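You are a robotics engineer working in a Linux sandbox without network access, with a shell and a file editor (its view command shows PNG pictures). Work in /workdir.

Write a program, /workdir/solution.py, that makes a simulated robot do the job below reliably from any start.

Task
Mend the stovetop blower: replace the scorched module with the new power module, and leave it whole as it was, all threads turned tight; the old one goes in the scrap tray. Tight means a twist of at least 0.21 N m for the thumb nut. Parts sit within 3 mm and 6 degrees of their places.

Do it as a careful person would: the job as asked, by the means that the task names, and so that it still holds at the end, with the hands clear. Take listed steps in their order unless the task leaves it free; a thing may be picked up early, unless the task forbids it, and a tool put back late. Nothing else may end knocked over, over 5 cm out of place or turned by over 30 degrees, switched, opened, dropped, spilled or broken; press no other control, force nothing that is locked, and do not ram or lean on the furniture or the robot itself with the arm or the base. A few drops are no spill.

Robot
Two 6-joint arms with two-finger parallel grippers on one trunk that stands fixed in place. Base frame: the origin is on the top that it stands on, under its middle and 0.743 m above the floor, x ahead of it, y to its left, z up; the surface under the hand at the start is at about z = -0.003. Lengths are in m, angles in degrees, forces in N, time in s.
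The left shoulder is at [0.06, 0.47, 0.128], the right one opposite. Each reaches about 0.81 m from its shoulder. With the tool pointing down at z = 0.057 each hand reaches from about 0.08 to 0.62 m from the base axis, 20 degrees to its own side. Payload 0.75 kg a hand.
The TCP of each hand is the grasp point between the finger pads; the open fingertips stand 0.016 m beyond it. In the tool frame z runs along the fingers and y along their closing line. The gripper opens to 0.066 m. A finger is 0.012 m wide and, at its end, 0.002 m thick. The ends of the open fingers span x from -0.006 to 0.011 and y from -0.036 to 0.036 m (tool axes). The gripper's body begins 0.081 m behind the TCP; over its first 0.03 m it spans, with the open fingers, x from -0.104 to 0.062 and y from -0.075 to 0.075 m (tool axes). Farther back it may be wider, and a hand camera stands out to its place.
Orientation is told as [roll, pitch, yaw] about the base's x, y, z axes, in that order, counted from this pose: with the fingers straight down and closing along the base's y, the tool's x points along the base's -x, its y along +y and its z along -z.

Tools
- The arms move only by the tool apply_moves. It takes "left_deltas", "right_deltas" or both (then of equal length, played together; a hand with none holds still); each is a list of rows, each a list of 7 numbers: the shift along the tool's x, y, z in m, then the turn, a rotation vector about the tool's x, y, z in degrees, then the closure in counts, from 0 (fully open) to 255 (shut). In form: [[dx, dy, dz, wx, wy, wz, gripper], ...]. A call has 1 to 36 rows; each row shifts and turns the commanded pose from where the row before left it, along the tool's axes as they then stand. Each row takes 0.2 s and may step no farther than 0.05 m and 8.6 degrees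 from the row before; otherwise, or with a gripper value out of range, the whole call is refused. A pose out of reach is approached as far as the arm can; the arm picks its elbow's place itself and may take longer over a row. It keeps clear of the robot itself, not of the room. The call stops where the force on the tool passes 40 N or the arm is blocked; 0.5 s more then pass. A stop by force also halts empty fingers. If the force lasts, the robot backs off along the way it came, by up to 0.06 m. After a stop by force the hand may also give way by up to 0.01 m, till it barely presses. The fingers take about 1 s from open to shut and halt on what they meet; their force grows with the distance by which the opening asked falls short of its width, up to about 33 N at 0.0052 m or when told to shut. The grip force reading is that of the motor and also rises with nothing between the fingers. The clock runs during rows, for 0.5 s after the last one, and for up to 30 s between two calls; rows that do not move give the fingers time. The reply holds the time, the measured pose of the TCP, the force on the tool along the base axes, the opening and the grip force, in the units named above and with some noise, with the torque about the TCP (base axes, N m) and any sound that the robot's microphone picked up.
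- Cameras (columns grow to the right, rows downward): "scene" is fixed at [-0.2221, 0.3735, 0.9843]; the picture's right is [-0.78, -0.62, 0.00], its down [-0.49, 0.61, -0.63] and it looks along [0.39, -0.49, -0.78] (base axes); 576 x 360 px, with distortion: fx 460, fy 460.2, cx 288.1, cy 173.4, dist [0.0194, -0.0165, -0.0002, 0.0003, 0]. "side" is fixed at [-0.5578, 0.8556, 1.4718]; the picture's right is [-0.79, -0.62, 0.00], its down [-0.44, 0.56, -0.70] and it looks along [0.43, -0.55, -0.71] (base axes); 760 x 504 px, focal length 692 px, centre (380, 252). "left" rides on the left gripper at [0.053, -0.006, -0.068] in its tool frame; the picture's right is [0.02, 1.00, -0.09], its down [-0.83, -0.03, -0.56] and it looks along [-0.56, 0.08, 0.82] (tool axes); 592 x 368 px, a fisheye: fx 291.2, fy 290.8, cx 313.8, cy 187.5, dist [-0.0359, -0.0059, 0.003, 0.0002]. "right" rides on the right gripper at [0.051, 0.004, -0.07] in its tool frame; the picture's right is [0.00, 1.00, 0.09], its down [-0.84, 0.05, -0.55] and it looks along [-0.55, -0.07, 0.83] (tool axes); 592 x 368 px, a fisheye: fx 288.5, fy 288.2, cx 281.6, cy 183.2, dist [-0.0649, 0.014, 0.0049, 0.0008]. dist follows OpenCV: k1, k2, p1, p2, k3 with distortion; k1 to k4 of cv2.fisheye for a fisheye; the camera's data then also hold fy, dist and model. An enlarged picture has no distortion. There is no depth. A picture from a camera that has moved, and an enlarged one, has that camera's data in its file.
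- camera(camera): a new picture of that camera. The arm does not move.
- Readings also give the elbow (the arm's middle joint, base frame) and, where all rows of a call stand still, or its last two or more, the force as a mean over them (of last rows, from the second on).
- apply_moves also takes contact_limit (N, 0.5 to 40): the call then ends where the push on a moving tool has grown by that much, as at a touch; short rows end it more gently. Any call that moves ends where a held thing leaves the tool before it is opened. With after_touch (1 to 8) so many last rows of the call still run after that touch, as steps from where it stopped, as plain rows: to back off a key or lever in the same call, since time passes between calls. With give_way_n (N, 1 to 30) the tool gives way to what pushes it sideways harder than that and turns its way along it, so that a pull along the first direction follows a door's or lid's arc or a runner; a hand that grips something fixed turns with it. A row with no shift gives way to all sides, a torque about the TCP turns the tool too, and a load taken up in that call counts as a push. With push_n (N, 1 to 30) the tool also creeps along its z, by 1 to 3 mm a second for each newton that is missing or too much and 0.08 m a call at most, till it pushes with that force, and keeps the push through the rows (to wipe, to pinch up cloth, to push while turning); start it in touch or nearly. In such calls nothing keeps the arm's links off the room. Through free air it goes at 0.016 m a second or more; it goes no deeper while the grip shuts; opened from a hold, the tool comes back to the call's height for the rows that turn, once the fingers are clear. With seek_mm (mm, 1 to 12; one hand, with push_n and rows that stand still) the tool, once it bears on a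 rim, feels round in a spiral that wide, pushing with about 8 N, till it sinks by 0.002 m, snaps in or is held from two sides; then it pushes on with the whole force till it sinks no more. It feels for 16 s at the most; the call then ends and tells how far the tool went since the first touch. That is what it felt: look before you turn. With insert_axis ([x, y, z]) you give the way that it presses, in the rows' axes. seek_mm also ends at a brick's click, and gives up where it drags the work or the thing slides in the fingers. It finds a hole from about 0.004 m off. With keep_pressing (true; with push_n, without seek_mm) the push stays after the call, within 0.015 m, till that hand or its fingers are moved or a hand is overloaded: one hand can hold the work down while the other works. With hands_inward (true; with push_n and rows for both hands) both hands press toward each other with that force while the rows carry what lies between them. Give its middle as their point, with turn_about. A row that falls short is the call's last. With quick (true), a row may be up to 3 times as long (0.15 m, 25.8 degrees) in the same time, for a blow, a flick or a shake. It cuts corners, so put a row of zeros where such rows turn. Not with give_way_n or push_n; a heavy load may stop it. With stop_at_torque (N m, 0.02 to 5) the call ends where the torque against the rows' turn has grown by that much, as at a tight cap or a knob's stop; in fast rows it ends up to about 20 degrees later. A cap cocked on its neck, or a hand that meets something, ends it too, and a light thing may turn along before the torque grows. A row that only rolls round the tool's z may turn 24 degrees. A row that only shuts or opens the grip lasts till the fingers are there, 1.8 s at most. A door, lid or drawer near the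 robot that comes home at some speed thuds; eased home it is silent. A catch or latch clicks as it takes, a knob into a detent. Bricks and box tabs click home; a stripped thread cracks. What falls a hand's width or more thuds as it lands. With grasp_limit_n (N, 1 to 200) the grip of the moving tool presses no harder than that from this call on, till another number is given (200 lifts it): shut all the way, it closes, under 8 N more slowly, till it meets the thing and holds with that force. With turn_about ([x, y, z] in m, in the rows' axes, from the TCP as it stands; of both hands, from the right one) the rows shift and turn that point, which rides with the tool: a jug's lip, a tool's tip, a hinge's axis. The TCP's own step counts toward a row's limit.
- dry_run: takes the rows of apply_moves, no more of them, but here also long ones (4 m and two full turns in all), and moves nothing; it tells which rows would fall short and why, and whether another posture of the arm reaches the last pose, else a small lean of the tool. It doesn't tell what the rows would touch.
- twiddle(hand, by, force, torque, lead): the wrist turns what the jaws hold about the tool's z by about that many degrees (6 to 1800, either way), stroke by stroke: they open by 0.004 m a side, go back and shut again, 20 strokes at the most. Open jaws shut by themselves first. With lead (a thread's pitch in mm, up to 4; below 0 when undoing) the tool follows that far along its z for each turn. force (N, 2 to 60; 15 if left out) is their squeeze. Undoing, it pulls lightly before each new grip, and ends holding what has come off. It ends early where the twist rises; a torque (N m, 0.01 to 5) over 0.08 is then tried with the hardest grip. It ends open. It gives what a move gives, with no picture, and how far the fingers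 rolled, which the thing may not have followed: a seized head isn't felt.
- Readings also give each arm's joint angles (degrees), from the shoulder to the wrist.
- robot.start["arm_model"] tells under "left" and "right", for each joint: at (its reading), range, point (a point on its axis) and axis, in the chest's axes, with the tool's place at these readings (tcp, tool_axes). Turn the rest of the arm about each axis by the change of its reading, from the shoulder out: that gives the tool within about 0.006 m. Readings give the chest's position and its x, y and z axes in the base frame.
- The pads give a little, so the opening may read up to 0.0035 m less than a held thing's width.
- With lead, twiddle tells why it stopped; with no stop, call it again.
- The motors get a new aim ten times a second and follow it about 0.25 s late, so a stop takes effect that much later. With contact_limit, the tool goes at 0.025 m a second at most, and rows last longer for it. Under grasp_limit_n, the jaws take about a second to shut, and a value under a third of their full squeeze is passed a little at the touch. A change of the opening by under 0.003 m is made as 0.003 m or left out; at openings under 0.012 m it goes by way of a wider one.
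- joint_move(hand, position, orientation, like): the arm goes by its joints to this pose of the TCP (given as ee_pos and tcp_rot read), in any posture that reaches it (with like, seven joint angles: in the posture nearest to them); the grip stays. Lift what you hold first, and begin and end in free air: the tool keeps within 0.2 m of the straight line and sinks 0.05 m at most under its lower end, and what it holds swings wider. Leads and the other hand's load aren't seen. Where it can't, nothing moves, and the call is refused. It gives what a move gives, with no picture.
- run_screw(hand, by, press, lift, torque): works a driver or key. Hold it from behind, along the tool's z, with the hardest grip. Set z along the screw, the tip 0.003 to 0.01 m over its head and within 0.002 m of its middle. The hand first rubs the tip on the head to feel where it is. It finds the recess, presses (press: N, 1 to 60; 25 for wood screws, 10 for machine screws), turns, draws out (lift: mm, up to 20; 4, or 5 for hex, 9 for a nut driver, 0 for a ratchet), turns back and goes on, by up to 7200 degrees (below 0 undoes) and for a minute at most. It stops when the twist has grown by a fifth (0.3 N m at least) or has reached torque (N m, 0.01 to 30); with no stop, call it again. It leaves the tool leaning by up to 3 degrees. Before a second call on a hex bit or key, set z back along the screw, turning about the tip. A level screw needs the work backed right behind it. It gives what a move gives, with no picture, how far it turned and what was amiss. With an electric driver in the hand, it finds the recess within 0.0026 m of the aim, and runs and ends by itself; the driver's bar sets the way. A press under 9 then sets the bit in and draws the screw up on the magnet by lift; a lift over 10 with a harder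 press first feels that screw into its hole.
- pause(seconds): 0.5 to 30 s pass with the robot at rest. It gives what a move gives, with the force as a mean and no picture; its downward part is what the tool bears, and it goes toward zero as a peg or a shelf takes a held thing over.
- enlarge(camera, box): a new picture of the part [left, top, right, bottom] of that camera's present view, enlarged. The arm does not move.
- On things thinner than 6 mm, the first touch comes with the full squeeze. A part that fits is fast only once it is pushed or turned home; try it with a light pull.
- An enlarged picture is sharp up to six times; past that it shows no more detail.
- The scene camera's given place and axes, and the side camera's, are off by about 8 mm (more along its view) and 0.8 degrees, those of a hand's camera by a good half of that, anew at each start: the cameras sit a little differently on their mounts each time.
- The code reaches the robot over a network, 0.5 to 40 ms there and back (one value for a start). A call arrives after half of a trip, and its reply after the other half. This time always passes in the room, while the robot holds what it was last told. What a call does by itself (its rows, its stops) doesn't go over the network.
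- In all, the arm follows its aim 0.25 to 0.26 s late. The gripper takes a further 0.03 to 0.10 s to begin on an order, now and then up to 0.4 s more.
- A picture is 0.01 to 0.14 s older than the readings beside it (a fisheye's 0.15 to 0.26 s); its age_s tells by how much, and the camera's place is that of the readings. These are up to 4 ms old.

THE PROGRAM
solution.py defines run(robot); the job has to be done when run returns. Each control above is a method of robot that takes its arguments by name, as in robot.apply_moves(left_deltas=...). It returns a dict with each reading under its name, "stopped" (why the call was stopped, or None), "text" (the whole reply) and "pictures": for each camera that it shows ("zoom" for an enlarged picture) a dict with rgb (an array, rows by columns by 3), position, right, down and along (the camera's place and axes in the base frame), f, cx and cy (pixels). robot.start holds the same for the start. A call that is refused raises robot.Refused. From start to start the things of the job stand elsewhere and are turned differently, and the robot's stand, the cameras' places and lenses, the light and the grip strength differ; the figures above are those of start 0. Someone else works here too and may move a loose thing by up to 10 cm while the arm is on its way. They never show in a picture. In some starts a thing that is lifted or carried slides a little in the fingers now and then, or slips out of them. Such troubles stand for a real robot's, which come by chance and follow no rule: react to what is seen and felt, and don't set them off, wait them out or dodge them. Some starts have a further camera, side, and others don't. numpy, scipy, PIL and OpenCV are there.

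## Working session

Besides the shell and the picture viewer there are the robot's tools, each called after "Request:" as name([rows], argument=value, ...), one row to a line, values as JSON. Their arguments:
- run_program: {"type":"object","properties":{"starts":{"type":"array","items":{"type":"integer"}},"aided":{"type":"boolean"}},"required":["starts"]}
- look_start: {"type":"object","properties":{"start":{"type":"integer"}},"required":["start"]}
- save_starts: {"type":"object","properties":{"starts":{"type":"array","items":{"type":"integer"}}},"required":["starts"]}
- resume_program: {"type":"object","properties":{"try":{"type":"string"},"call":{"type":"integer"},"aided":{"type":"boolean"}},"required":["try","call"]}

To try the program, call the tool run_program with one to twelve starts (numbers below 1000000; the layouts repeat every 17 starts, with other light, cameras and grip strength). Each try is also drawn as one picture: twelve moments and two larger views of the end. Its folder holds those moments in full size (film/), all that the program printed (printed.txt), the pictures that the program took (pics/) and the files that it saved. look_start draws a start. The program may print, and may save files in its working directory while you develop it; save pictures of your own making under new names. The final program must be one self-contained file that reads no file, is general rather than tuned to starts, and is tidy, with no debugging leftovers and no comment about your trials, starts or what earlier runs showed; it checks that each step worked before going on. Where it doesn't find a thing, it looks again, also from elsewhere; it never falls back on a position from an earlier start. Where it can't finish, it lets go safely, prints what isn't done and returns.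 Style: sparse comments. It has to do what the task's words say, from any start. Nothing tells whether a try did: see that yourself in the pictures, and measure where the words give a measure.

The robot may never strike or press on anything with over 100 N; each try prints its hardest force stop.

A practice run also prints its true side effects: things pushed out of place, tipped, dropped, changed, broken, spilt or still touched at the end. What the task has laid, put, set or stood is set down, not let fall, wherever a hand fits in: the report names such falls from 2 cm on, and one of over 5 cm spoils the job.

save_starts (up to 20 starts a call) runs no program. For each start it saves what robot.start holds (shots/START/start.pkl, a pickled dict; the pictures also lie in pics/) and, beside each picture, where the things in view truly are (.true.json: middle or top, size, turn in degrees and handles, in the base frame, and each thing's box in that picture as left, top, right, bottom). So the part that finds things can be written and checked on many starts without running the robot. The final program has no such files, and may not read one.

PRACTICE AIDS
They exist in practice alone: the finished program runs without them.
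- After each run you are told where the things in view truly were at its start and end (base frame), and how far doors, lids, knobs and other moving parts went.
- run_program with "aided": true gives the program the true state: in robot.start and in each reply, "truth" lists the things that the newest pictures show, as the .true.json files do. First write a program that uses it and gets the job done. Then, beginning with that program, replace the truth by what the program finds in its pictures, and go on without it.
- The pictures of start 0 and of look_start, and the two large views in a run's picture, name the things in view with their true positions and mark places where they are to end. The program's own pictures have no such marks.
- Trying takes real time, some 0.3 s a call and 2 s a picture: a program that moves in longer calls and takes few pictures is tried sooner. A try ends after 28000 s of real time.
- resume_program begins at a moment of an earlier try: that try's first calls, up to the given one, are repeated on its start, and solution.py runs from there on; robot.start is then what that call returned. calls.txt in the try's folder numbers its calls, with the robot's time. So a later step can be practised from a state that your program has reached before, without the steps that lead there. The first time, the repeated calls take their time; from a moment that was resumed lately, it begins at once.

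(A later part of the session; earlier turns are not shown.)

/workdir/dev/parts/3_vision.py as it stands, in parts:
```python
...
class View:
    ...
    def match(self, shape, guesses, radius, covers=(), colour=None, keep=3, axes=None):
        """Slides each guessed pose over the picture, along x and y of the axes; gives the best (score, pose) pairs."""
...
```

View /workdir/pics/m.png

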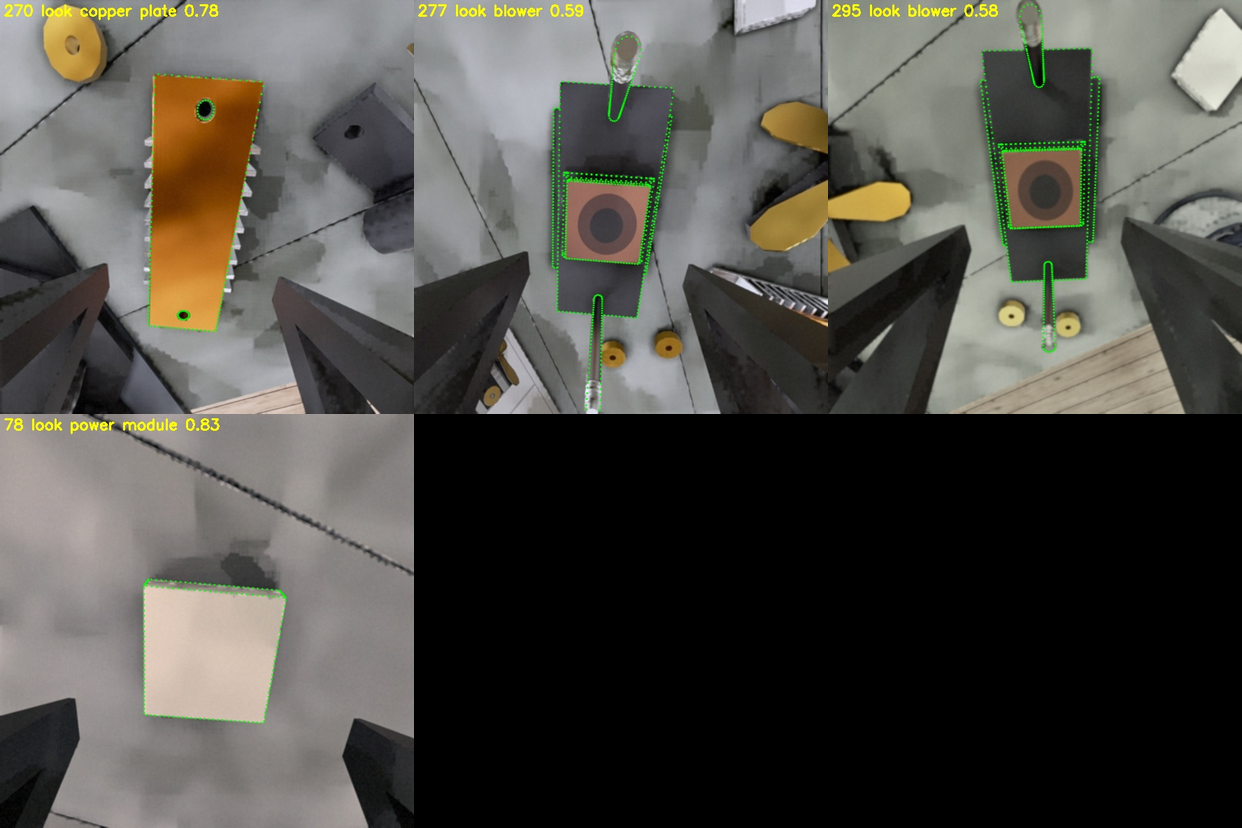

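```bash
cd /workdir; for s in 55 62 80; do echo "== $s"; n=$(grep "===== put_on" runs/026_start$s/log.txt | head -1 | cut -d' ' -f1); m=$(grep "===== tighten" runs/026_start$s/log.txt | head -1 | cut -d' ' -f1); ./lg 026_start$s $n $m | grep "entry\|mounted\|misfit\|look blower" | cut -c1-90; done; grep -h "=====" runs/026_start80/log.txt | awk '{printf "%s %s %s %s/%s; ",$1,$3,$4,$(NF-1),$NF}'
```

```text
== 55
314 look blower .56 [-.5 -.6 .1 0 0 -.1]
332 mounted power module [-.6 -.3 2.2 .2 -.2 0]
335 look blower .64 [.1 .4 .3 0 .1 -.1]
335 misfit power module .86 [.1 0 .5 .1 -1.5 0]
349 look blower .60 [.1 -.5 -.2 -.2 0 .2]
366 entry 0 0 [9.4 6.3] [-.7 -.4 61.4 -1.4 .6 .2]
371 mounted copper plate [-.7 .8 -6.8 -.9 .5 .1]
374 look blower .61 [-.1 -1.4 .3 0 0 .1]
374 misfit copper plate .78 [-1.1 .1 .8 .4 -.4 .2]
387 look blower .62 [.7 -.1 .4 -.1 0 .4]
399 entry 0 0 [6.0 .3] [0 -.7 57.8 -2.7 -.4 .4]
414 entry 0 0 [7.8 5.1] [-.6 -.2 54.5 -1.1 .5 -.1]
417 mounted heat sink [.3 -.3 -.3 -.6 -.1 0]
420 look blower .66 [-.3 -.2 -.8 0 0 -.1]
420 misfit heat sink .69 [0 .1 0 .2 0 0]
438 look blower .74 [0 -.1 0 .1 0 0]
444 entry 0 0 [5.6 4.3] [-.4 -.4 16.4 -.5 .5 -.1]
447 mounted motor bracket [.4 -.2 8.7 .7 -.5 .3]
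450 look blower .63 [-.1 .2 .4 0 0 .1]
450 misfit motor bracket .65 [-.1 -.1 -.1 .1 .6 -.1]
473 look blower .65 [.5 .3 -.2 .1 -.1 -.1]
478 entry 0 0 [5.8 5.8] [.6 -.4 8.0 -.1 -.5 -.1]
480 mounted second nut [.7 -.4 7.9 -.1 -.4 -.1]
483 look blower .60 [.2 0 .3 .1 0 .3]
483 misfit second nut .71 [.2 -.1 7.4 .3 0 0]
== 62
295 look blower .62 [0 .3 -2.1 .3 -.5 .1]
315 mounted power module [-.2 .1 1.8 .4 0 -.1]
318 look blower .59 [.1 .2 1.1 0 .1 -.2]
318 misfit power module .82 [.1 -.3 .7 -.2 1.1 0]
331 look blower .64 [-.5 0 -.1 .1 -.1 -.1]
343 entry 0 0 [5.1 4.3] [-.2 -.2 57.3 -1.0 .2 .1]
347 mounted copper plate [-1.4 0 -.4 -.4 .4 -.3]
350 look blower .63 [-.6 .2 -.9 0 0 -.2]
350 misfit copper plate .77 [.3 -.5 2.5 -.1 -1.3 .1]
368 look blower .62 [.2 -.2 3.1 0 .1 .2]
386 entry 0 0 [4.9 4.9] [-.1 -.6 49.6 -.6 0 0]
390 mounted heat sink [-.7 .5 -.9 -.7 .2 .1]
393 look blower .69 [-.4 .3 -1.4 -.1 0 0]
393 misfit heat sink .74 [.2 -.3 .2 -.5 -.3 .1]
412 look blower .67 [.3 -.4 -.3 -.3 -.2 0]
430 entry 0 0 [3.0 2.7] [-.3 -.2 16.2 -.5 .1 .3]
433 mounted motor bracket [-.1 .9 4.5 0 .1 .3]
436 look blower .59 [-1.3 -1.5 .6 -.1 .7 -.1]
436 misfit motor bracket .57 [-.2 .2 -.2 .2 0 -.1]
450 look blower .57 [0 -.1 .6 -.1 -.1 .1]
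458 entry 0 0 [.6 .6] [-1.0 -.5 11.9 0 -.1 -.1]
478 entry 0 0 [4.5 4.5] [.7 -.1 8.0 -.7 .4 -.1]
481 mounted second nut [.4 -.3 5.6 -1.4 .6 -.1]
484 look blower .60 [-.3 -.1 .2 0 .1 .1]
484 misfit second nut .78 [0 .4 5.4 -.3 .1 0]
== 80
302 look blower .50 [-.5 -1.1 .4 0 .2 -.1]
321 mounted power module [0 .2 .7 0 -.1 .1]
324 look blower .57 [.1 0 .4 0 -.1 .3]
324 misfit power module .83 [.1 -.1 .1 -.2 -.7 0]
338 look blower .61 [-.2 .4 -1.3 0 -.1 -.1]
355 entry 0 0 [5.9 5.3] [.2 .1 57.0 -.7 -.3 .1]
359 mounted copper plate [.5 -1.0 -.4 -.5 .2 0]
362 look blower .61 [.6 -.1 .1 0 -.1 -.1]
362 misfit copper plate .83 [1.6 .3 2.3 .2 -.3 .1]
375 look blower .61 [0 -.9 1.0 -.1 -.2 0]
385 entry 0 0 [5.3 4.3] [-.3 -.2 50.3 -.5 .4 -.1]
389 mounted heat sink [-.1 -.5 0 -.4 -.1 .1]
392 look blower .59 [.3 -.5 0 0 0 .2]
392 misfit heat sink .65 [.1 -.3 .1 -.6 -.4 -.1]
404 look blower .59 [-1.5 .5 -.4 .5 .5 -.1]
410 entry 0 0 [-.7 -1.7] [-1.0 -.1 20.5 -.2 .7 -.2]
424 entry 0 0 [-.5 -.7] [0 -.2 19.9 -.1 0 .1]
441 entry 1 0 [-.8 -.6] [.6 -.2 20.0 .3 .2 .1]
458 entry -1 0 [-1.5 -.6] [-1.2 -.6 20.3 .4 -.2 .1]
469 entry 0 1 [6.1 5.0] [.1 .9 13.8 -.6 .4 -.1]
473 mounted motor bracket [-.1 .9 .6 -.2 -.2 0]
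476 look blower .52 [.3 .4 .8 -.1 -.2 .3]
476 misfit motor bracket .54 [.1 0 .1 .4 -.3 .1]
488 look blower .56 [.4 -.3 -.2 -.2 -.1 -.1]
495 entry 0 0 [5.2 5.2] [-.2 .1 7.5 -.2 .3 -.1]
497 mounted second nut [-.2 .1 5.8 -.5 .4 0]
500 look blower .58 [.1 -1.1 -.1 -.1 0 .1]
500 misfit second nut .70 [-.4 -.3 5.2 -.2 -.5 0]
0 survey 0 0/0; 76 lay_ready power 188/130; 76 take_off first 188/130; 154 take_off second 423/360; 208 take_off motor 575/500; 226 take_off heat 616/532; 243 take_off copper 651/556; 265 scrap scorched 698/587; 288 put_on power 742/619; 324 put_on copper 811/666; 362 put_on heat 880/713; 392 put_on motor 931/756; 476 put_on second 1090/910; 500 tighten second 1132/947; 
```

```bash
cd /workdir; cat > st <<'E'
#!/usr/bin/env python3
# st RUNGLOB : score statistics and odd looks
import sys,glob,re,numpy as np,collections
S=collections.defaultdict(list);odd=[]
for d in sorted(glob.glob('/workdir/runs/'+sys.argv[1])):
    k=d.split('start')[1]
    for l in open(d+'/log.txt'):
        m=re.match(r'(\d+) (look|confirm|misfit) (.*) (\d\.\d\d) \[(.*)\]',l)
        if m:
            v=np.array(m[5].split(),float);kind=m[3].split()[-1];S[m[2],kind].append((float(m[4]),k+':'+m[1]))
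            if m[2]=='look' and (abs(v[:3]).max()>3.5 or abs(v[3:5 if kind=='nut' else 6]).max()>4): odd.append(k+':'+re.sub(r'\b0\.','.',l.strip().replace('look ','')))
for k,v in sorted(S.items()): v.sort();print(*k,len(v),'med',v[len(v)//2][0],'low',*['%.2f@%s'%x for x in v[:4]])
if len(sys.argv)<3: print('\n'.join(odd))
E
chmod +x st; ./st '026_*'
```

```text
confirm module 11 med 0.79 low 0.66@62:71 0.73@80:74 0.74@76:71 0.78@62:282
confirm nut 1 med 0.62 low 0.62@55:457
confirm tray 17 med 0.54 low 0.49@54:273 0.50@55:73 0.51@55:282 0.51@66:74
look blower 278 med 0.6 low 0.17@62:592 0.47@78:163 0.48@78:146 0.49@76:234
look bracket 44 med 0.46 low 0.37@78:238 0.38@80:220 0.38@80:401 0.39@78:241
look module 33 med 0.74 low 0.18@62:278 0.60@78:82 0.62@66:84 0.65@55:311
look nut 63 med 0.64 low 0.14@55:453 0.56@70:216 0.57@70:161 0.57@78:226
look plate 36 med 0.74 low 0.68@78:288 0.70@62:254 0.70@62:329 0.71@55:338
look sink 38 med 0.74 low 0.65@76:282 0.68@70:250 0.68@76:273 0.69@78:257
misfit bracket 3 med 0.57 low 0.54@80:476 0.57@62:436 0.65@55:450
misfit module 3 med 0.83 low 0.82@62:318 0.83@80:324 0.86@55:335
misfit nut 221 med 0.66 low 0.57@73:184 0.58@70:127 0.58@70:94 0.58@76:214
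misfit plate 3 med 0.78 low 0.77@62:350 0.78@55:374 0.83@80:362
misfit sink 3 med 0.69 low 0.65@80:392 0.69@55:420 0.74@62:393
55:351 copper plate .71 [.2 .2 -3.9 .1 -.6 -.1]
55:453 second nut .14 [-10.9 -14.1 -.7 .0 .1 -10.5]
62:278 power module .18 [22.0 7.7 -.1 .0 -.0 .8]
62:592 blower .17 [17.8 7.8 1.1 -.0 -.1 9.0]
70:172 first nut .63 [-.3 .1 4.2 .2 .1 -.6]
76:302 copper plate .73 [-5.5 4.9 -.2 .3 -.6 -6.3]
78:288 copper plate .68 [7.1 -4.0 .1 .1 -.1 .3]
```

```bash
cd /workdir; M=1 ./lg 026_start55 366 371 | cut -c1-130; M=1 ./lg 026_start55 444 447| cut -c1-130; M=1 ./lg 026_start78 277 288| cut -c1-130; M=1 ./lg 026_start80 410 424| cut -c1-130; ./sh_ 4 0.55 '78:238,241,288' '80:220,401,404,424' '62:278'
```

```text
366 look copper plate .74 [0 .1 -.6 -.9 -.1 .3]
366 entry 0 0 [9.4 6.3] [-.7 -.4 61.4 -1.4 .6 .2]
367   moved [.1 .3 -1.8 2.7 -1.5 -1.9] [-.5 1.7 .8] [0 .7 2.8 0 -4.0 0] [.3 3.5 .2 1.4 .4 -1.9]
368   moved [-.1 -1.0 1.8 .6 -2.3 -.4] [-.1 -.1 -.1] [0 .7 0 0 0 0] [.1 2.3 2.0 2.0 -1.9 -2.3]
368 touch 5.14
369   moved [-.5 -1.0 1.0 .6 -1.5 -.7] [.2 0 .3] [0 .7 0 0 0 0] [-.4 2.3 3.0 2.6 -3.4 -3.0]
369 touch 4.73
370   moved [.3 -4.4 -.3 -.6 -.2 .5] [.1 .4 3.4] [0 .7 0 0 0 0] [-.1 -1.1 2.8 2.0 -3.6 -2.5]
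370 touch 1.62
371 mounted copper plate [-.7 .8 -6.8 -.9 .5 .1]
444 look motor bracket .60 [.1 0 0 0 -.1 0]
444 entry 0 0 [5.6 4.3] [-.4 -.4 16.4 -.5 .5 -.1]
445   moved [.9 -8.5 1.4 -2.5 -.7 -.6] [-.1 -1.1 5.5] [.2 -.1 2.6 -.3 -3.1 .1] [-.9 17.7 .2 .7 2.5 -.5]
446   moved [.3 -6.0 .4 -1.0 -1.5 -.5] [0 -.1 4.2] [0 .7 0 0 0 0] [-.5 -2.0 .6 -.3 1.0 -1.0]
446 touch .81
447 mounted motor bracket [.4 -.2 8.7 .7 -.5 .3]
277 closed copper plate -.15 [0 1.3 .1 -.1 -.4 .2]
278   moved [.3 -.6 2.3 -1.2 -4.0 2.2] [-.1 -.4 -.8] [0 -.6 -3.0 0 3.6 0] [.4 22.6 13.0 -.5 -5.2 -.2]
279 look copper plate .76 [-.5 .9 -.7 -.3 -1.1 0]
280   moved [2.4 4.4 -.4 .6 -2.4 -4.2] [1.3 .6 -1.5] [.5 3.8 7.2 -.1 -11.0 -.3] [2.0 2.0 -2.0 1.6 2.1 .1]
281 look copper plate .77 [-.2 .2 .5 -.5 -.1 0]
282   moved [1.0 -2.0 3.1 1.4 -2.2 -.9] [-.5 1.2 -.5] [-.4 2.6 2.1 .2 -4.6 0] [1.0 -1.9 .9 -.2 1.4 -1.4]
283   moved [-1.3 -4.0 .2 -.2 -.9 4.8] [.4 -.8 1.5] [0 1.3 0 0 0 0] [-.2 -3.9 1.1 -.4 .5 3.3]
283 touch 3.52
284   moved [.7 -11.7 -.2 -1.1 .3 .4] [1.4 -.9 4.7] [0 1.3 0 0 0 0] [.5 -11.6 .9 -1.5 .8 3.7]
284 touch .31
287   moved [.9 1.4 .9 -.2 -2.4 3.2] [.4 .1 -1.0] [0 -4.1 -4.9 0 9.0 0] [2.8 14.0 8.1 0 -3.6 2.9]
288 look copper plate .68 [7.1 -4.0 .1 .1 -.1 .3]
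288 ===== scrap scorched module 763 665
410 look motor bracket .43 [-.5 .1 -.2 -.5 .3 0]
410 entry 0 0 [-.7 -1.7] [-1.0 -.1 20.5 -.2 .7 -.2]
411   moved [-.4 1.5 -4.4 1.3 4.4 -.9] [-.1 .5 1.4] [0 -.3 -1.8 0 2.1 0] [-.3 21.1 5.2 .6 2.2 -.5]
412 look motor bracket .42 [.2 0 0 -.1 -.1 .1]
413   moved [.2 .4 -3.5 0 2.7 2.0] [-.1 .6 1.6] [.3 -2.3 2.6 -.8 -3.1 .3] [-1.6 19.5 -3.1 1.0 4.5 .9]
414   moved [-.2 -1.8 3.5 -1.3 1.3 -1.1] [.3 -2.2 -.8] [0 0 0 0 .8 0] [-1.7 17.7 .4 -.3 -1.0 -.3]
415   moved [.9 .1 .9 -.8 2.1 -1.1] [-.3 -1.1 -.5] [0 0 0 .8 .8 0] [-.9 17.7 1.3 -1.3 .2 -1.4]
416   moved [.5 -.4 .5 1.2 -1.7 1.5] [-.7 .4 0] [0 0 0 0 .8 0] [-.4 17.3 1.8 -.1 -2.9 .2]
417   moved [0 -1.0 1.2 -1.4 .4 .6] [.4 -.8 -.1] [0 0 0 .8 .8 0] [-.3 16.4 3.0 -2.2 -1.4 .8]
418   moved [.1 .6 -.7 -.9 -.8 .2] [.3 .6 0] [0 0 0 .8 .8 0] [-.2 17.0 2.3 -2.2 -2.4 1.0]
419   moved [-.6 .1 .7 1.3 .3 -.3] [-.1 -.4 -.4] [0 1.1 0 0 0 0] [-.8 -.3 3.0 -.8 -2.1 .7]
420   moved [.3 1.9 -.6 2.3 .6 -.4] [-1.0 .3 -.8] [0 .8 0 0 0 0] [-.5 1.5 2.4 1.5 -1.5 .3]
421   moved [-.4 0 .7 -.5 .2 -1.9] [.4 -.4 -.4] [0 0 0 .8 0 0] [-.9 1.6 3.1 -2.0 -1.2 -1.5]
422   moved [.3 .8 -.1 -.5 .2 .2] [0 .1 -.4] [0 0 0 .8 0 0] [-.6 2.3 3.0 -2.2 -1.1 -1.3]
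423   moved [-.4 -7.5 -1.2 .3 .2 2.5] [.1 -.2 5.1] [0 1.1 0 0 0 0] [-1.0 -7.1 1.8 -1.9 -.8 1.2]
424 look motor bracket .42 [-.1 -.4 .5 -.4 .2 .2]
424 entry 0 0 [-.5 -.7] [0 -.2 19.9 -.1 0 .1]
8
```

View /workdir/pics/m.png

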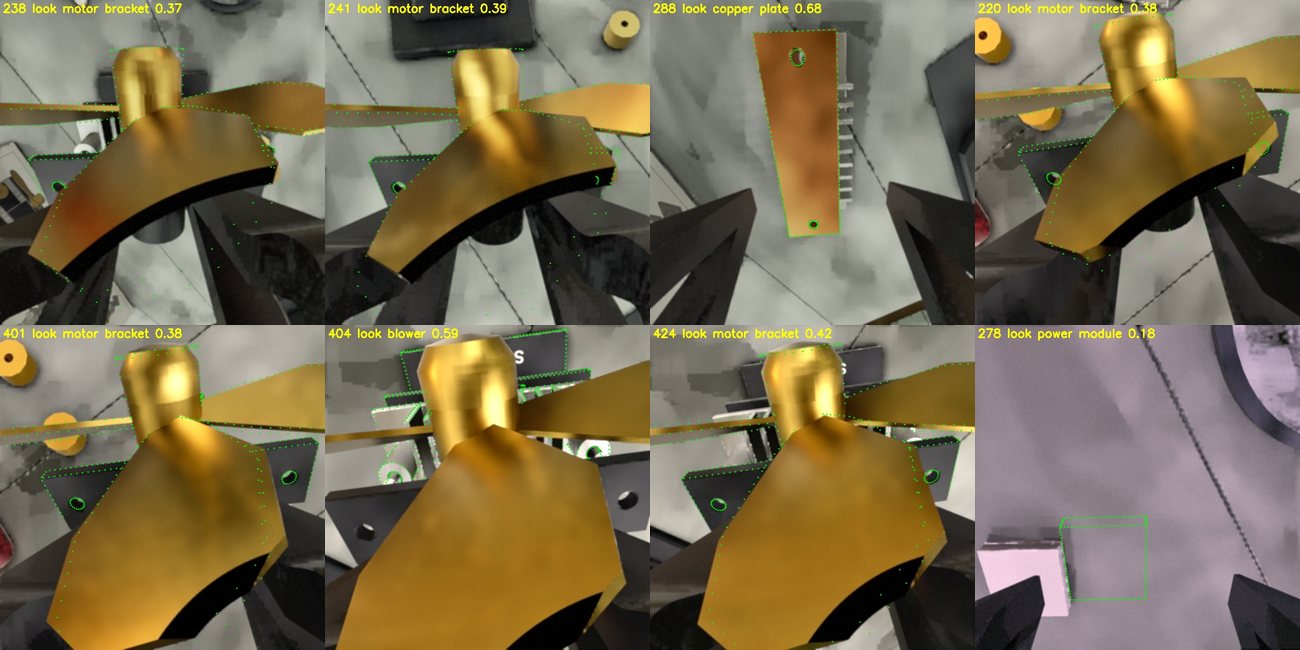

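```bash
cd /workdir && wc -l dev/parts/*.py
```

```text
  160 dev/parts/1_geometry.py
   64 dev/parts/2_models.py
  182 dev/parts/3_vision.py
  227 dev/parts/4_arm.py
  143 dev/parts/5_bench.py
  101 dev/parts/6_survey.py
  140 dev/parts/7_look.py
  376 dev/parts/8_work.py
   89 dev/parts/9_job.py
 1482 total
```

```bash
cd /workdir && cat dev/parts/4_arm.py dev/parts/5_bench.py
```

```text
# ---------------------------------------------------------------- arms

DOWN = turn(y=180)
OPEN = 0.066
SIGHT = np.array([-0.25, 0, 0.97])
UPPER_ARM, FOREARM, WRIST = np.array([0.05955, 0, 0.3]), 0.3, 0.1997
JOINT_LOW = np.array([-170, -95, 26, -120, 22, -172])
JOINT_HIGH = np.array([170, 66, 168, 120, 122, 172])
# base shift and tilt, joint offsets, camera shift and turn
ERROR_SPREAD = np.r_[[0.012] * 3, 0.3, 0.3, 2.5, 1, 1, 3, 2, 3, [0.006] * 3, [0.5] * 3]


def within_limits(path):
    return all(((q > JOINT_LOW) & (q < JOINT_HIGH)).all() for q in path)


class Kinematics:
    """One arm's geometry in degrees, with the errors that the pictures reveal."""

    def __init__(self, side):
        self.side, self.sign = side, 1 if side == "left" else -1
        self.shoulder = np.array([0.06, 0.47 * self.sign, 0.1281])
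        self.errors = np.zeros(len(ERROR_SPREAD))
        self.doubt = 8 * MM

    def elbow(self, q):
        return pose(self.shoulder) @ turn(z=q[0]) @ turn(y=q[1]) @ pose(UPPER_ARM) @ turn(y=q[2])

    def forward(self, q):
        return self.elbow(q) @ shift(z=FOREARM) @ turn(z=q[3]) @ turn(y=q[4]) @ turn(z=q[5]) @ shift(z=WRIST)

    def backward(self, T):
        wrist = T[:3, 3] - T[:3, 2] * WRIST - self.shoulder
        upper, crook = length(UPPER_ARM), np.arctan2(UPPER_ARM[0], UPPER_ARM[2])
        bend = np.arccos(np.clip((wrist @ wrist - upper ** 2 - FOREARM ** 2) / (2 * upper * FOREARM), -1, 1))
        lift = np.arctan2(length(wrist[:2]), wrist[2]) - np.arctan2(FOREARM * np.sin(bend), upper + FOREARM * np.cos(bend))
        rest = (turn(z=heading(wrist)) @ turn(y=(lift + bend) / DEG)).T @ T
        return np.array([heading(wrist), (lift - crook) / DEG, (bend + crook) / DEG, heading(rest[:2, 2]),
                         np.arccos(np.clip(rest[2, 2], -1, 1)) / DEG, heading([-rest[2, 0], rest[2, 1]])])

    def footing(self, errors):
        return pose(self.shoulder + errors[:3]) @ turn(*errors[3:5]) @ pose(-self.shoulder)

    def tool(self, q, errors=None):
        errors = self.errors if errors is None else errors
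        return self.footing(errors) @ self.forward(q + errors[5:11])

    def joints(self, T):
        return self.backward(inverse(self.footing(self.errors)) @ T) - self.errors[5:11]

    def span(self, T):
        return length(T[:2, 3] - self.shoulder[:2])

    def reaches(self, *poses):
        return within_limits(map(self.joints, poses))


class Arm(Kinematics):
    """Drives one arm joint by joint, allowing for how far each joint trails its command."""

    def __init__(self, robot, side):
        super().__init__(side)
        self.robot, self.closure, self.squeeze = robot, 0, 200
        self.white, self.load = None, 0
        self.lag = np.array([[-0.1, -0.4, -0.4, -0.15, -0.3, -0.1], [0.1, 0.6, -0.05, 0.1, 0.3, 0.15]])
        self.read(robot.start)
        self.command, self.aim = self.forward(self.q), self.q
        self.lens = robot.start["pictures"][side]
        self.mount = inverse(self.command) @ camera_pose(self.lens)

    def read(self, reply):
        rotation = Rotation.from_euler("xyz", reply[self.side + "_tcp_rot"], degrees=True).as_matrix()
        self.q = self.backward(pose(reply[self.side + "_ee_pos"], rotation) @ DOWN)
        self.gap = reply[self.side + "_finger_gap"]
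        self.twist = reply[self.side + "_moment"][2]

    def here(self):
        return self.tool(self.q)

    def jump(self, q):
        """A move by the joints, which also sets the commanded pose outright."""
        T = self.forward(q)
        position = T[:3, 3].round(4)
        angles = Rotation.from_matrix((T @ DOWN)[:3, :3]).as_euler("xyz", degrees=True).round(1)
        like = np.insert(q * [-self.sign, 1, 1, -self.sign, 1, -self.sign], 2, 0)
        self.read(self.robot.joint_move(hand=self.side, position=position.tolist(), orientation=angles.tolist(),
                                        like=like.tolist()))
        self.command = pose(position, Rotation.from_euler("xyz", angles, degrees=True).as_matrix()) @ DOWN
        self.aim = self.backward(self.command)

    def row(self):
        step = offset(np.eye(4), inverse(self.command) @ self.forward(self.aim))
        step = np.r_[step[:3].round(4), step[3:].round(1)]
        self.command = self.command @ nudge(np.eye(4), step)
        return [*step.tolist(), self.closure]

    def lags(self, q):
        """How far each joint trails a rising and a falling command; weight adds to it."""
        upper, fore, hand = np.sin(np.cumsum(q[[1, 2, 4]] + [11, -11, 0]) * DEG) * [0.306, FOREARM, WRIST]
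        elbow = fore + 0.35 * hand + self.load * (fore + hand)
        return self.lag + np.outer([1.4, 3], [0, elbow + (1.6 + self.load) * upper, elbow, 0, 0, 0])

    def rows(self, path, start=None):
        last, rows = self.q if start is None else start, []
        for q in path:
            moving = abs(q - last) > 0.1
            self.aim = np.where(moving, q - np.where(q > last, *self.lags(q)), self.aim)
            last = np.where(moving, q, last)
            rows.append(self.row())
        return rows

    def rest(self, count=2):
        return [[0] * 6 + [self.closure]] * count

    def jaw_rows(self, gap, count=1):
        self.closure = int(np.clip(round(255 * (1 - gap / OPEN)), 0, 255))
        return self.rest(count)

    def play(self, rows):
        for first in range(0, len(rows), 36):
            batch = rows[first:first + 36]
            quick = any(length(row[:3]) > 0.049 or length(row[3:6]) > 8.5 for row in batch)
            reply = self.robot.apply_moves(**{self.side + "_deltas": batch}, grasp_limit_n=self.squeeze, quick=quick)
            self.read(reply)
            if reply["stopped"] or "out of reach" in reply["text"]:
                self.jump(self.q)
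                raise Trouble(reply["stopped"] or "a pose was out of reach")

    def jaws(self, gap, squeeze=None):
        self.squeeze = squeeze or self.squeeze
        self.play(self.jaw_rows(gap, 3))

    def follow(self, path, free=True):
        """Goes through these joint angles; in free air it learns the joints' lag from where they end."""
        drift = path[-1] - [self.q, *path][max(0, len(path) - 5)]
        self.play(self.rows(path) + self.rest())
        note("  moved", (self.q - path[-1]) * 10, (self.here() - self.tool(path[-1]))[:3, 3] * 1e3, drift, (self.q - self.aim) * 10)
        if free:
            news = np.clip(self.q - self.aim - self.lags(self.q), -0.6, 0.6) * [drift > 0.3, drift < -0.3]
            self.lag += 0.7 * news - 0.4 * news.clip(-0.2, 0.2)

    def line(self, start, goal, pace):
        step = offset(start, goal)
        count = int(max(2, np.ceil(length(step[:3]) / pace), np.ceil(length(step[3:]) / 5)))
        return [self.joints(nudge(start, step * k / count)) for k in range(count + 1)]

    def move(self, goal, pace=0.012, free=True):
        self.follow(self.line(self.here(), goal, pace)[1:], free)

    def dipped(self, carried, goal):
        """Joint angles that bring a frame in the hand to goal by the shoulder and the wrist alone."""
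        def miss(angles):
            return offset(self.tool(angles) @ carried, goal)[[0, 1, 2, 5]]

        q, used = self.q.copy(), [1, 3, 4, 5]
        for _ in range(4):
            slopes = np.array([miss(q) - miss(q + step) for step in 0.01 * np.eye(6)[used]]).T * 100
            q[used] += np.linalg.solve(slopes, miss(q))
        return q

    def trim(self, carried, goal, tolerance):
        """Small steps stick, so each wrist joint that is off draws back and runs up again."""
        for _ in range(5):
            q = self.dipped(carried, goal)
            miss = abs(q - self.q) * DEG * [0, 0, 0, 0.22, 0.22, 0.05]
            if length(miss) < tolerance:
                break
            wrong = miss > 0.55 * tolerance
            self.follow([np.where(wrong, q - back, self.q) for back in (0.8, 0.8, 0.8, 0.4, 0, 0)])

    def nod(self, depth):
        return np.array([0, depth / self.span(self.here()) / DEG, 0, 0, 0, 0])

    def align(self, carried, goal, height, tolerance, pace=0.008):
        """Brings a frame in the hand down to that height over goal, the last stretch by the shoulder alone."""
        self.move(self.tool(self.joints(goal @ inverse(carried)) - self.nod(height + 0.011)), pace)
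        for above in (height + 5 * MM, height, height):
            if above > 0:
                self.trim(carried, goal, tolerance)
            depth = (self.here() @ carried - goal)[2, 3] - above
            if depth > 1.2 * MM:
                self.dip(depth)

    def dip(self, depth, free=True):
        self.follow([self.q + self.nod(depth * k / 3) for k in (1, 2, 3)], free)

    def touch_down(self):
        """Goes down till something bears the hand or its load, then takes the pressure off."""
        for _ in range(6):
            start = self.here()[2, 3]
            self.dip(5 * MM, free=False)
            note("touch", (start - self.here()[2, 3]) * 1e3)
            if start - self.here()[2, 3] < 2 * MM:
                break
        self.relax()

    def relax(self):
        self.aim = self.q - self.lags(self.q).mean(0)
        self.play([self.row()] + self.rest(1))

    def glance(self):
        picture = self.robot.camera(camera=self.side)["pictures"][self.side]
        if self.white is None:
            colours = np.asarray(picture["rgb"], "f4")[30:150].reshape(-1, 3) + 1
            bright = colours[colours.mean(1) >= np.median(colours.mean(1))]
            self.white = np.median(bright / bright.mean(1, keepdims=True), axis=0)
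        return View(self, picture)

    def zoom(self, centre, radius):
        local = apply(inverse(self.here() @ nudge(self.mount, self.errors[11:])), centre)
        half = np.clip(np.arctan2(max(radius, 0.06), length(local)) * self.lens["f"], 40, 150)
        size = np.array(self.lens["rgb"].shape[1::-1])
        middle = np.clip(pixels(self.lens, local), half, size - [half, half + 60])
        box = np.r_[middle - half, middle + half].astype(int).tolist()
        return View(self, self.robot.enlarge(camera=self.side, box=box)["pictures"]["zoom"])

    def viewpoint(self, target, height, spin=0, outward=0, sideways=0):
        """A tool pose at about that height from which target is seen clear of the fingers, or None."""
        for more in range(0, 60, 6):
            T = turn(z=heading(target - self.shoulder)) @ turn(sideways, -outward - more) @ turn(z=spin) @ DOWN
            sight = T[:3, :3] @ SIGHT
            T[:3, 3] = target + sight * (height + 0.065 - target[2]) / sight[2] - T[:3, :3] @ self.mount[:3, 3]
            if sight[2] < -0.5 and self.reaches(T):
                return T
        return None


# ---------------------------------------------------------------- the bench and the ways across it

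AMPLE, REACH = 0.015, 0.56
JOINT_PACE = np.array([4, 3, 4, 6, 6, 12])
JOINT_LEVER = np.array([0.5, 0.5, 0.45, 0.25, 0.25, 0.12]) * DEG


class Thing:
    """A part, with its pose kept in the frame of the foot or the hand that carries it."""

    def __init__(self, name, kind, scale, colour=None, x=0):
        self.name, self.kind, self.colour = name, kind, colour
        self.shape = model(kind, scale)
        self.seat = seat(kind, scale, x) if kind in SEAT else None
        self.carrier = self.local = None

    def here(self):
        return self.carrier.here() @ self.local if self.carrier else self.local

    def place(self, T, carrier=None):
        self.carrier, self.local = carrier, inverse(carrier.here()) @ T if carrier else T

    def body(self):
        return self.shape.at(self.here())


class Bench:
    """All that is known of the work place."""

    def __init__(self, robot):
        self.arms = [Worker(robot, side, self) for side in ("left", "right")]
        self.arms[0].partner, self.arms[1].partner = self.arms[::-1]
        self.things, self.fixtures = [], [POLE, *BASES]
        self.main = self.foot = self.tray = None
        self.table, self.scale = -0.005, 1.0

    def arm_for(self, T, reach=REACH):
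        """The main arm if T is within its reach, else the nearer one."""
        return min(self.arms, key=lambda arm: 0 if arm is self.main and arm.span(T) < reach else arm.span(T))

    def add(self, *details, carrier=None, **more):
        thing = Thing(*details, self.scale, **more)
        if carrier:
            thing.carrier, thing.local = carrier, thing.seat
        self.things.append(thing)
        return thing

    def carried_by(self, carrier):
        return [thing for thing in self.things if thing.carrier is carrier]

    def bodies(self, skip=()):
        return self.fixtures + [thing.body() for thing in self.things if thing not in skip and thing.local is not None]


class Worker(Arm):
    """An arm that keeps clear of what stands on the bench."""

    def __init__(self, robot, side, bench):
        super().__init__(robot, side)
        self.bench, self.partner, self.away = bench, None, False
        self.home = shift(0.25, 0.4 * self.sign, 0.36) @ DOWN

    def limbs(self, q):
        return [PALM.at(self.tool(q)), SLEEVE.at(self.footing(self.errors) @ self.elbow(q + self.errors[5:11]))]

    def obstacles(self, skip=()):
        waiting = self.partner.limbs(self.partner.joints(self.partner.home))
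        return self.bench.bodies([*skip, *self.bench.carried_by(self)]) + waiting

    def room(self, T, gap, obstacles, limit=AMPLE):
        """The hand's clearance at a working pose and above it; the fingers may come closer than the rest."""
        if not self.reaches(T):
            return -1
        limit = fingers(gap).at(raised(T, 4 * MM)).clearance(obstacles, limit - 4 * MM) + 4 * MM
        for limb in self.limbs(self.joints(T)):
            limit = limb.clearance(obstacles, min(limit, limb.low[2] - self.bench.table))
        hand = Shape.union([fingers(gap), PALM])
        for height in np.arange(0.03, 0.2, 0.03) if T[2, 3] < 0.06 else ():
            limit = hand.at(raised(T, height)).clearance(obstacles, limit) if limit > 0 else limit
        return limit

    def via(self, T, height=0, inward=0):
        """T lifted to that height, set more upright, and drawn toward home till the arm reaches it."""
        rise = max(0, height - T[2, 3])
        T = nudge(T, np.r_[0, 0, rise, np.cross(T[:3, 2], [0, 0, -1]) / DEG * min(1, rise / 0.25)])
        home = unit((self.home[:3, 3] - T[:3, 3]) * [1, 1, 0])
        return next(filter(self.reaches, (pose(home * (inward + 0.01 * k)) @ T for k in range(20))), T)

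    def route(self, goal):
        """A clear way to goal in three legs of joint angles: up, across and down."""
        def clearance(q):
            shapes = [moving.at(self.tool(q)), *self.limbs(q)]
            return min(shape.clearance(obstacles, min(0.05, shape.low[2] - self.bench.table)) for shape in shapes)

        def clear(a, b, margin):
            span, gone = length((b - a) * JOINT_LEVER), 0
            while gone < span:
                q = a + (b - a) * gone / span
                free = clearance(q)
                if free < min(margin, *(np.minimum(slack, 0.6 * slack) + 0.08 * length((q - ends) * JOINT_LEVER))):
                    return False
                gone += max(0.7 * free, 0.006)
            return True

        moving = Shape.union([fingers(self.gap)] + [thing.shape.at(thing.local) for thing in self.bench.carried_by(self)])
        obstacles, margins = self.obstacles(), np.array([0.012, 0.002]) + 2 * self.doubt
        start, ends = self.here(), np.array([self.q, self.joints(goal)])
        slack = np.array([clearance(q) - MM for q in ends])
        if not self.reaches(goal) or slack[1] < 0:
            raise Trouble("the hand doesn't fit where it has to go")
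        for margin, inward, height in itertools.product(margins, (0, 0.06, 0.15), (0, 0.14, 0.2, 0.25, 0.3, 0.34, 0.39)):
            up, over = self.via(start, height, inward), self.via(goal, height, inward)
            legs = [self.line(start, up, 0.06), [self.joints(up), self.joints(over)], self.line(over, goal, 0.06)]
            smooth = all(abs(np.diff(legs[k], axis=0)).max() < 40 and within_limits(legs[k][1:-1]) for k in (0, 2))
            smooth = smooth and within_limits(legs[1])
            if smooth and all(clear(a, b, margin) for k in (1, 0, 2) for a, b in zip(legs[k], legs[k][1:])):
                return legs
        raise Trouble("there is no clear way for the arm")

    def go_home(self):
        if self.away:
            self.travel(self.home)
            self.away = False

    def travel(self, goal):
        self.partner.go_home()
        self.away, path = True, [self.q]
        for leg in self.route(goal):
            rows = (abs(np.diff(leg, axis=0)) / JOINT_PACE).max() * (len(leg) - 1)
            if rows > 0.03:
                shares = (1 - np.cos(np.linspace(0, np.pi, int(rows) + 4)[1:])) / 2
                path += list(np.transpose([np.interp(shares, np.linspace(0, 1, len(leg)), j) for j in np.transpose(leg)]))
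        self.follow(path)

    def overlook(self, target, height, spin=0, outward=0, sideways=0):
        """Takes the camera to where it sees target; tells whether there is such a place."""
        obstacles, margin = self.obstacles(), 0.015 + 3 * self.doubt
        for higher in (0, 0.03, 0.06, 0.1, 0.15, 0.2):
            T = self.viewpoint(target, height + higher, spin, outward, sideways)
            if T is not None and self.room(T, OPEN, obstacles, 2 * margin) > margin:
                self.travel(T)
                return True
        return False
```

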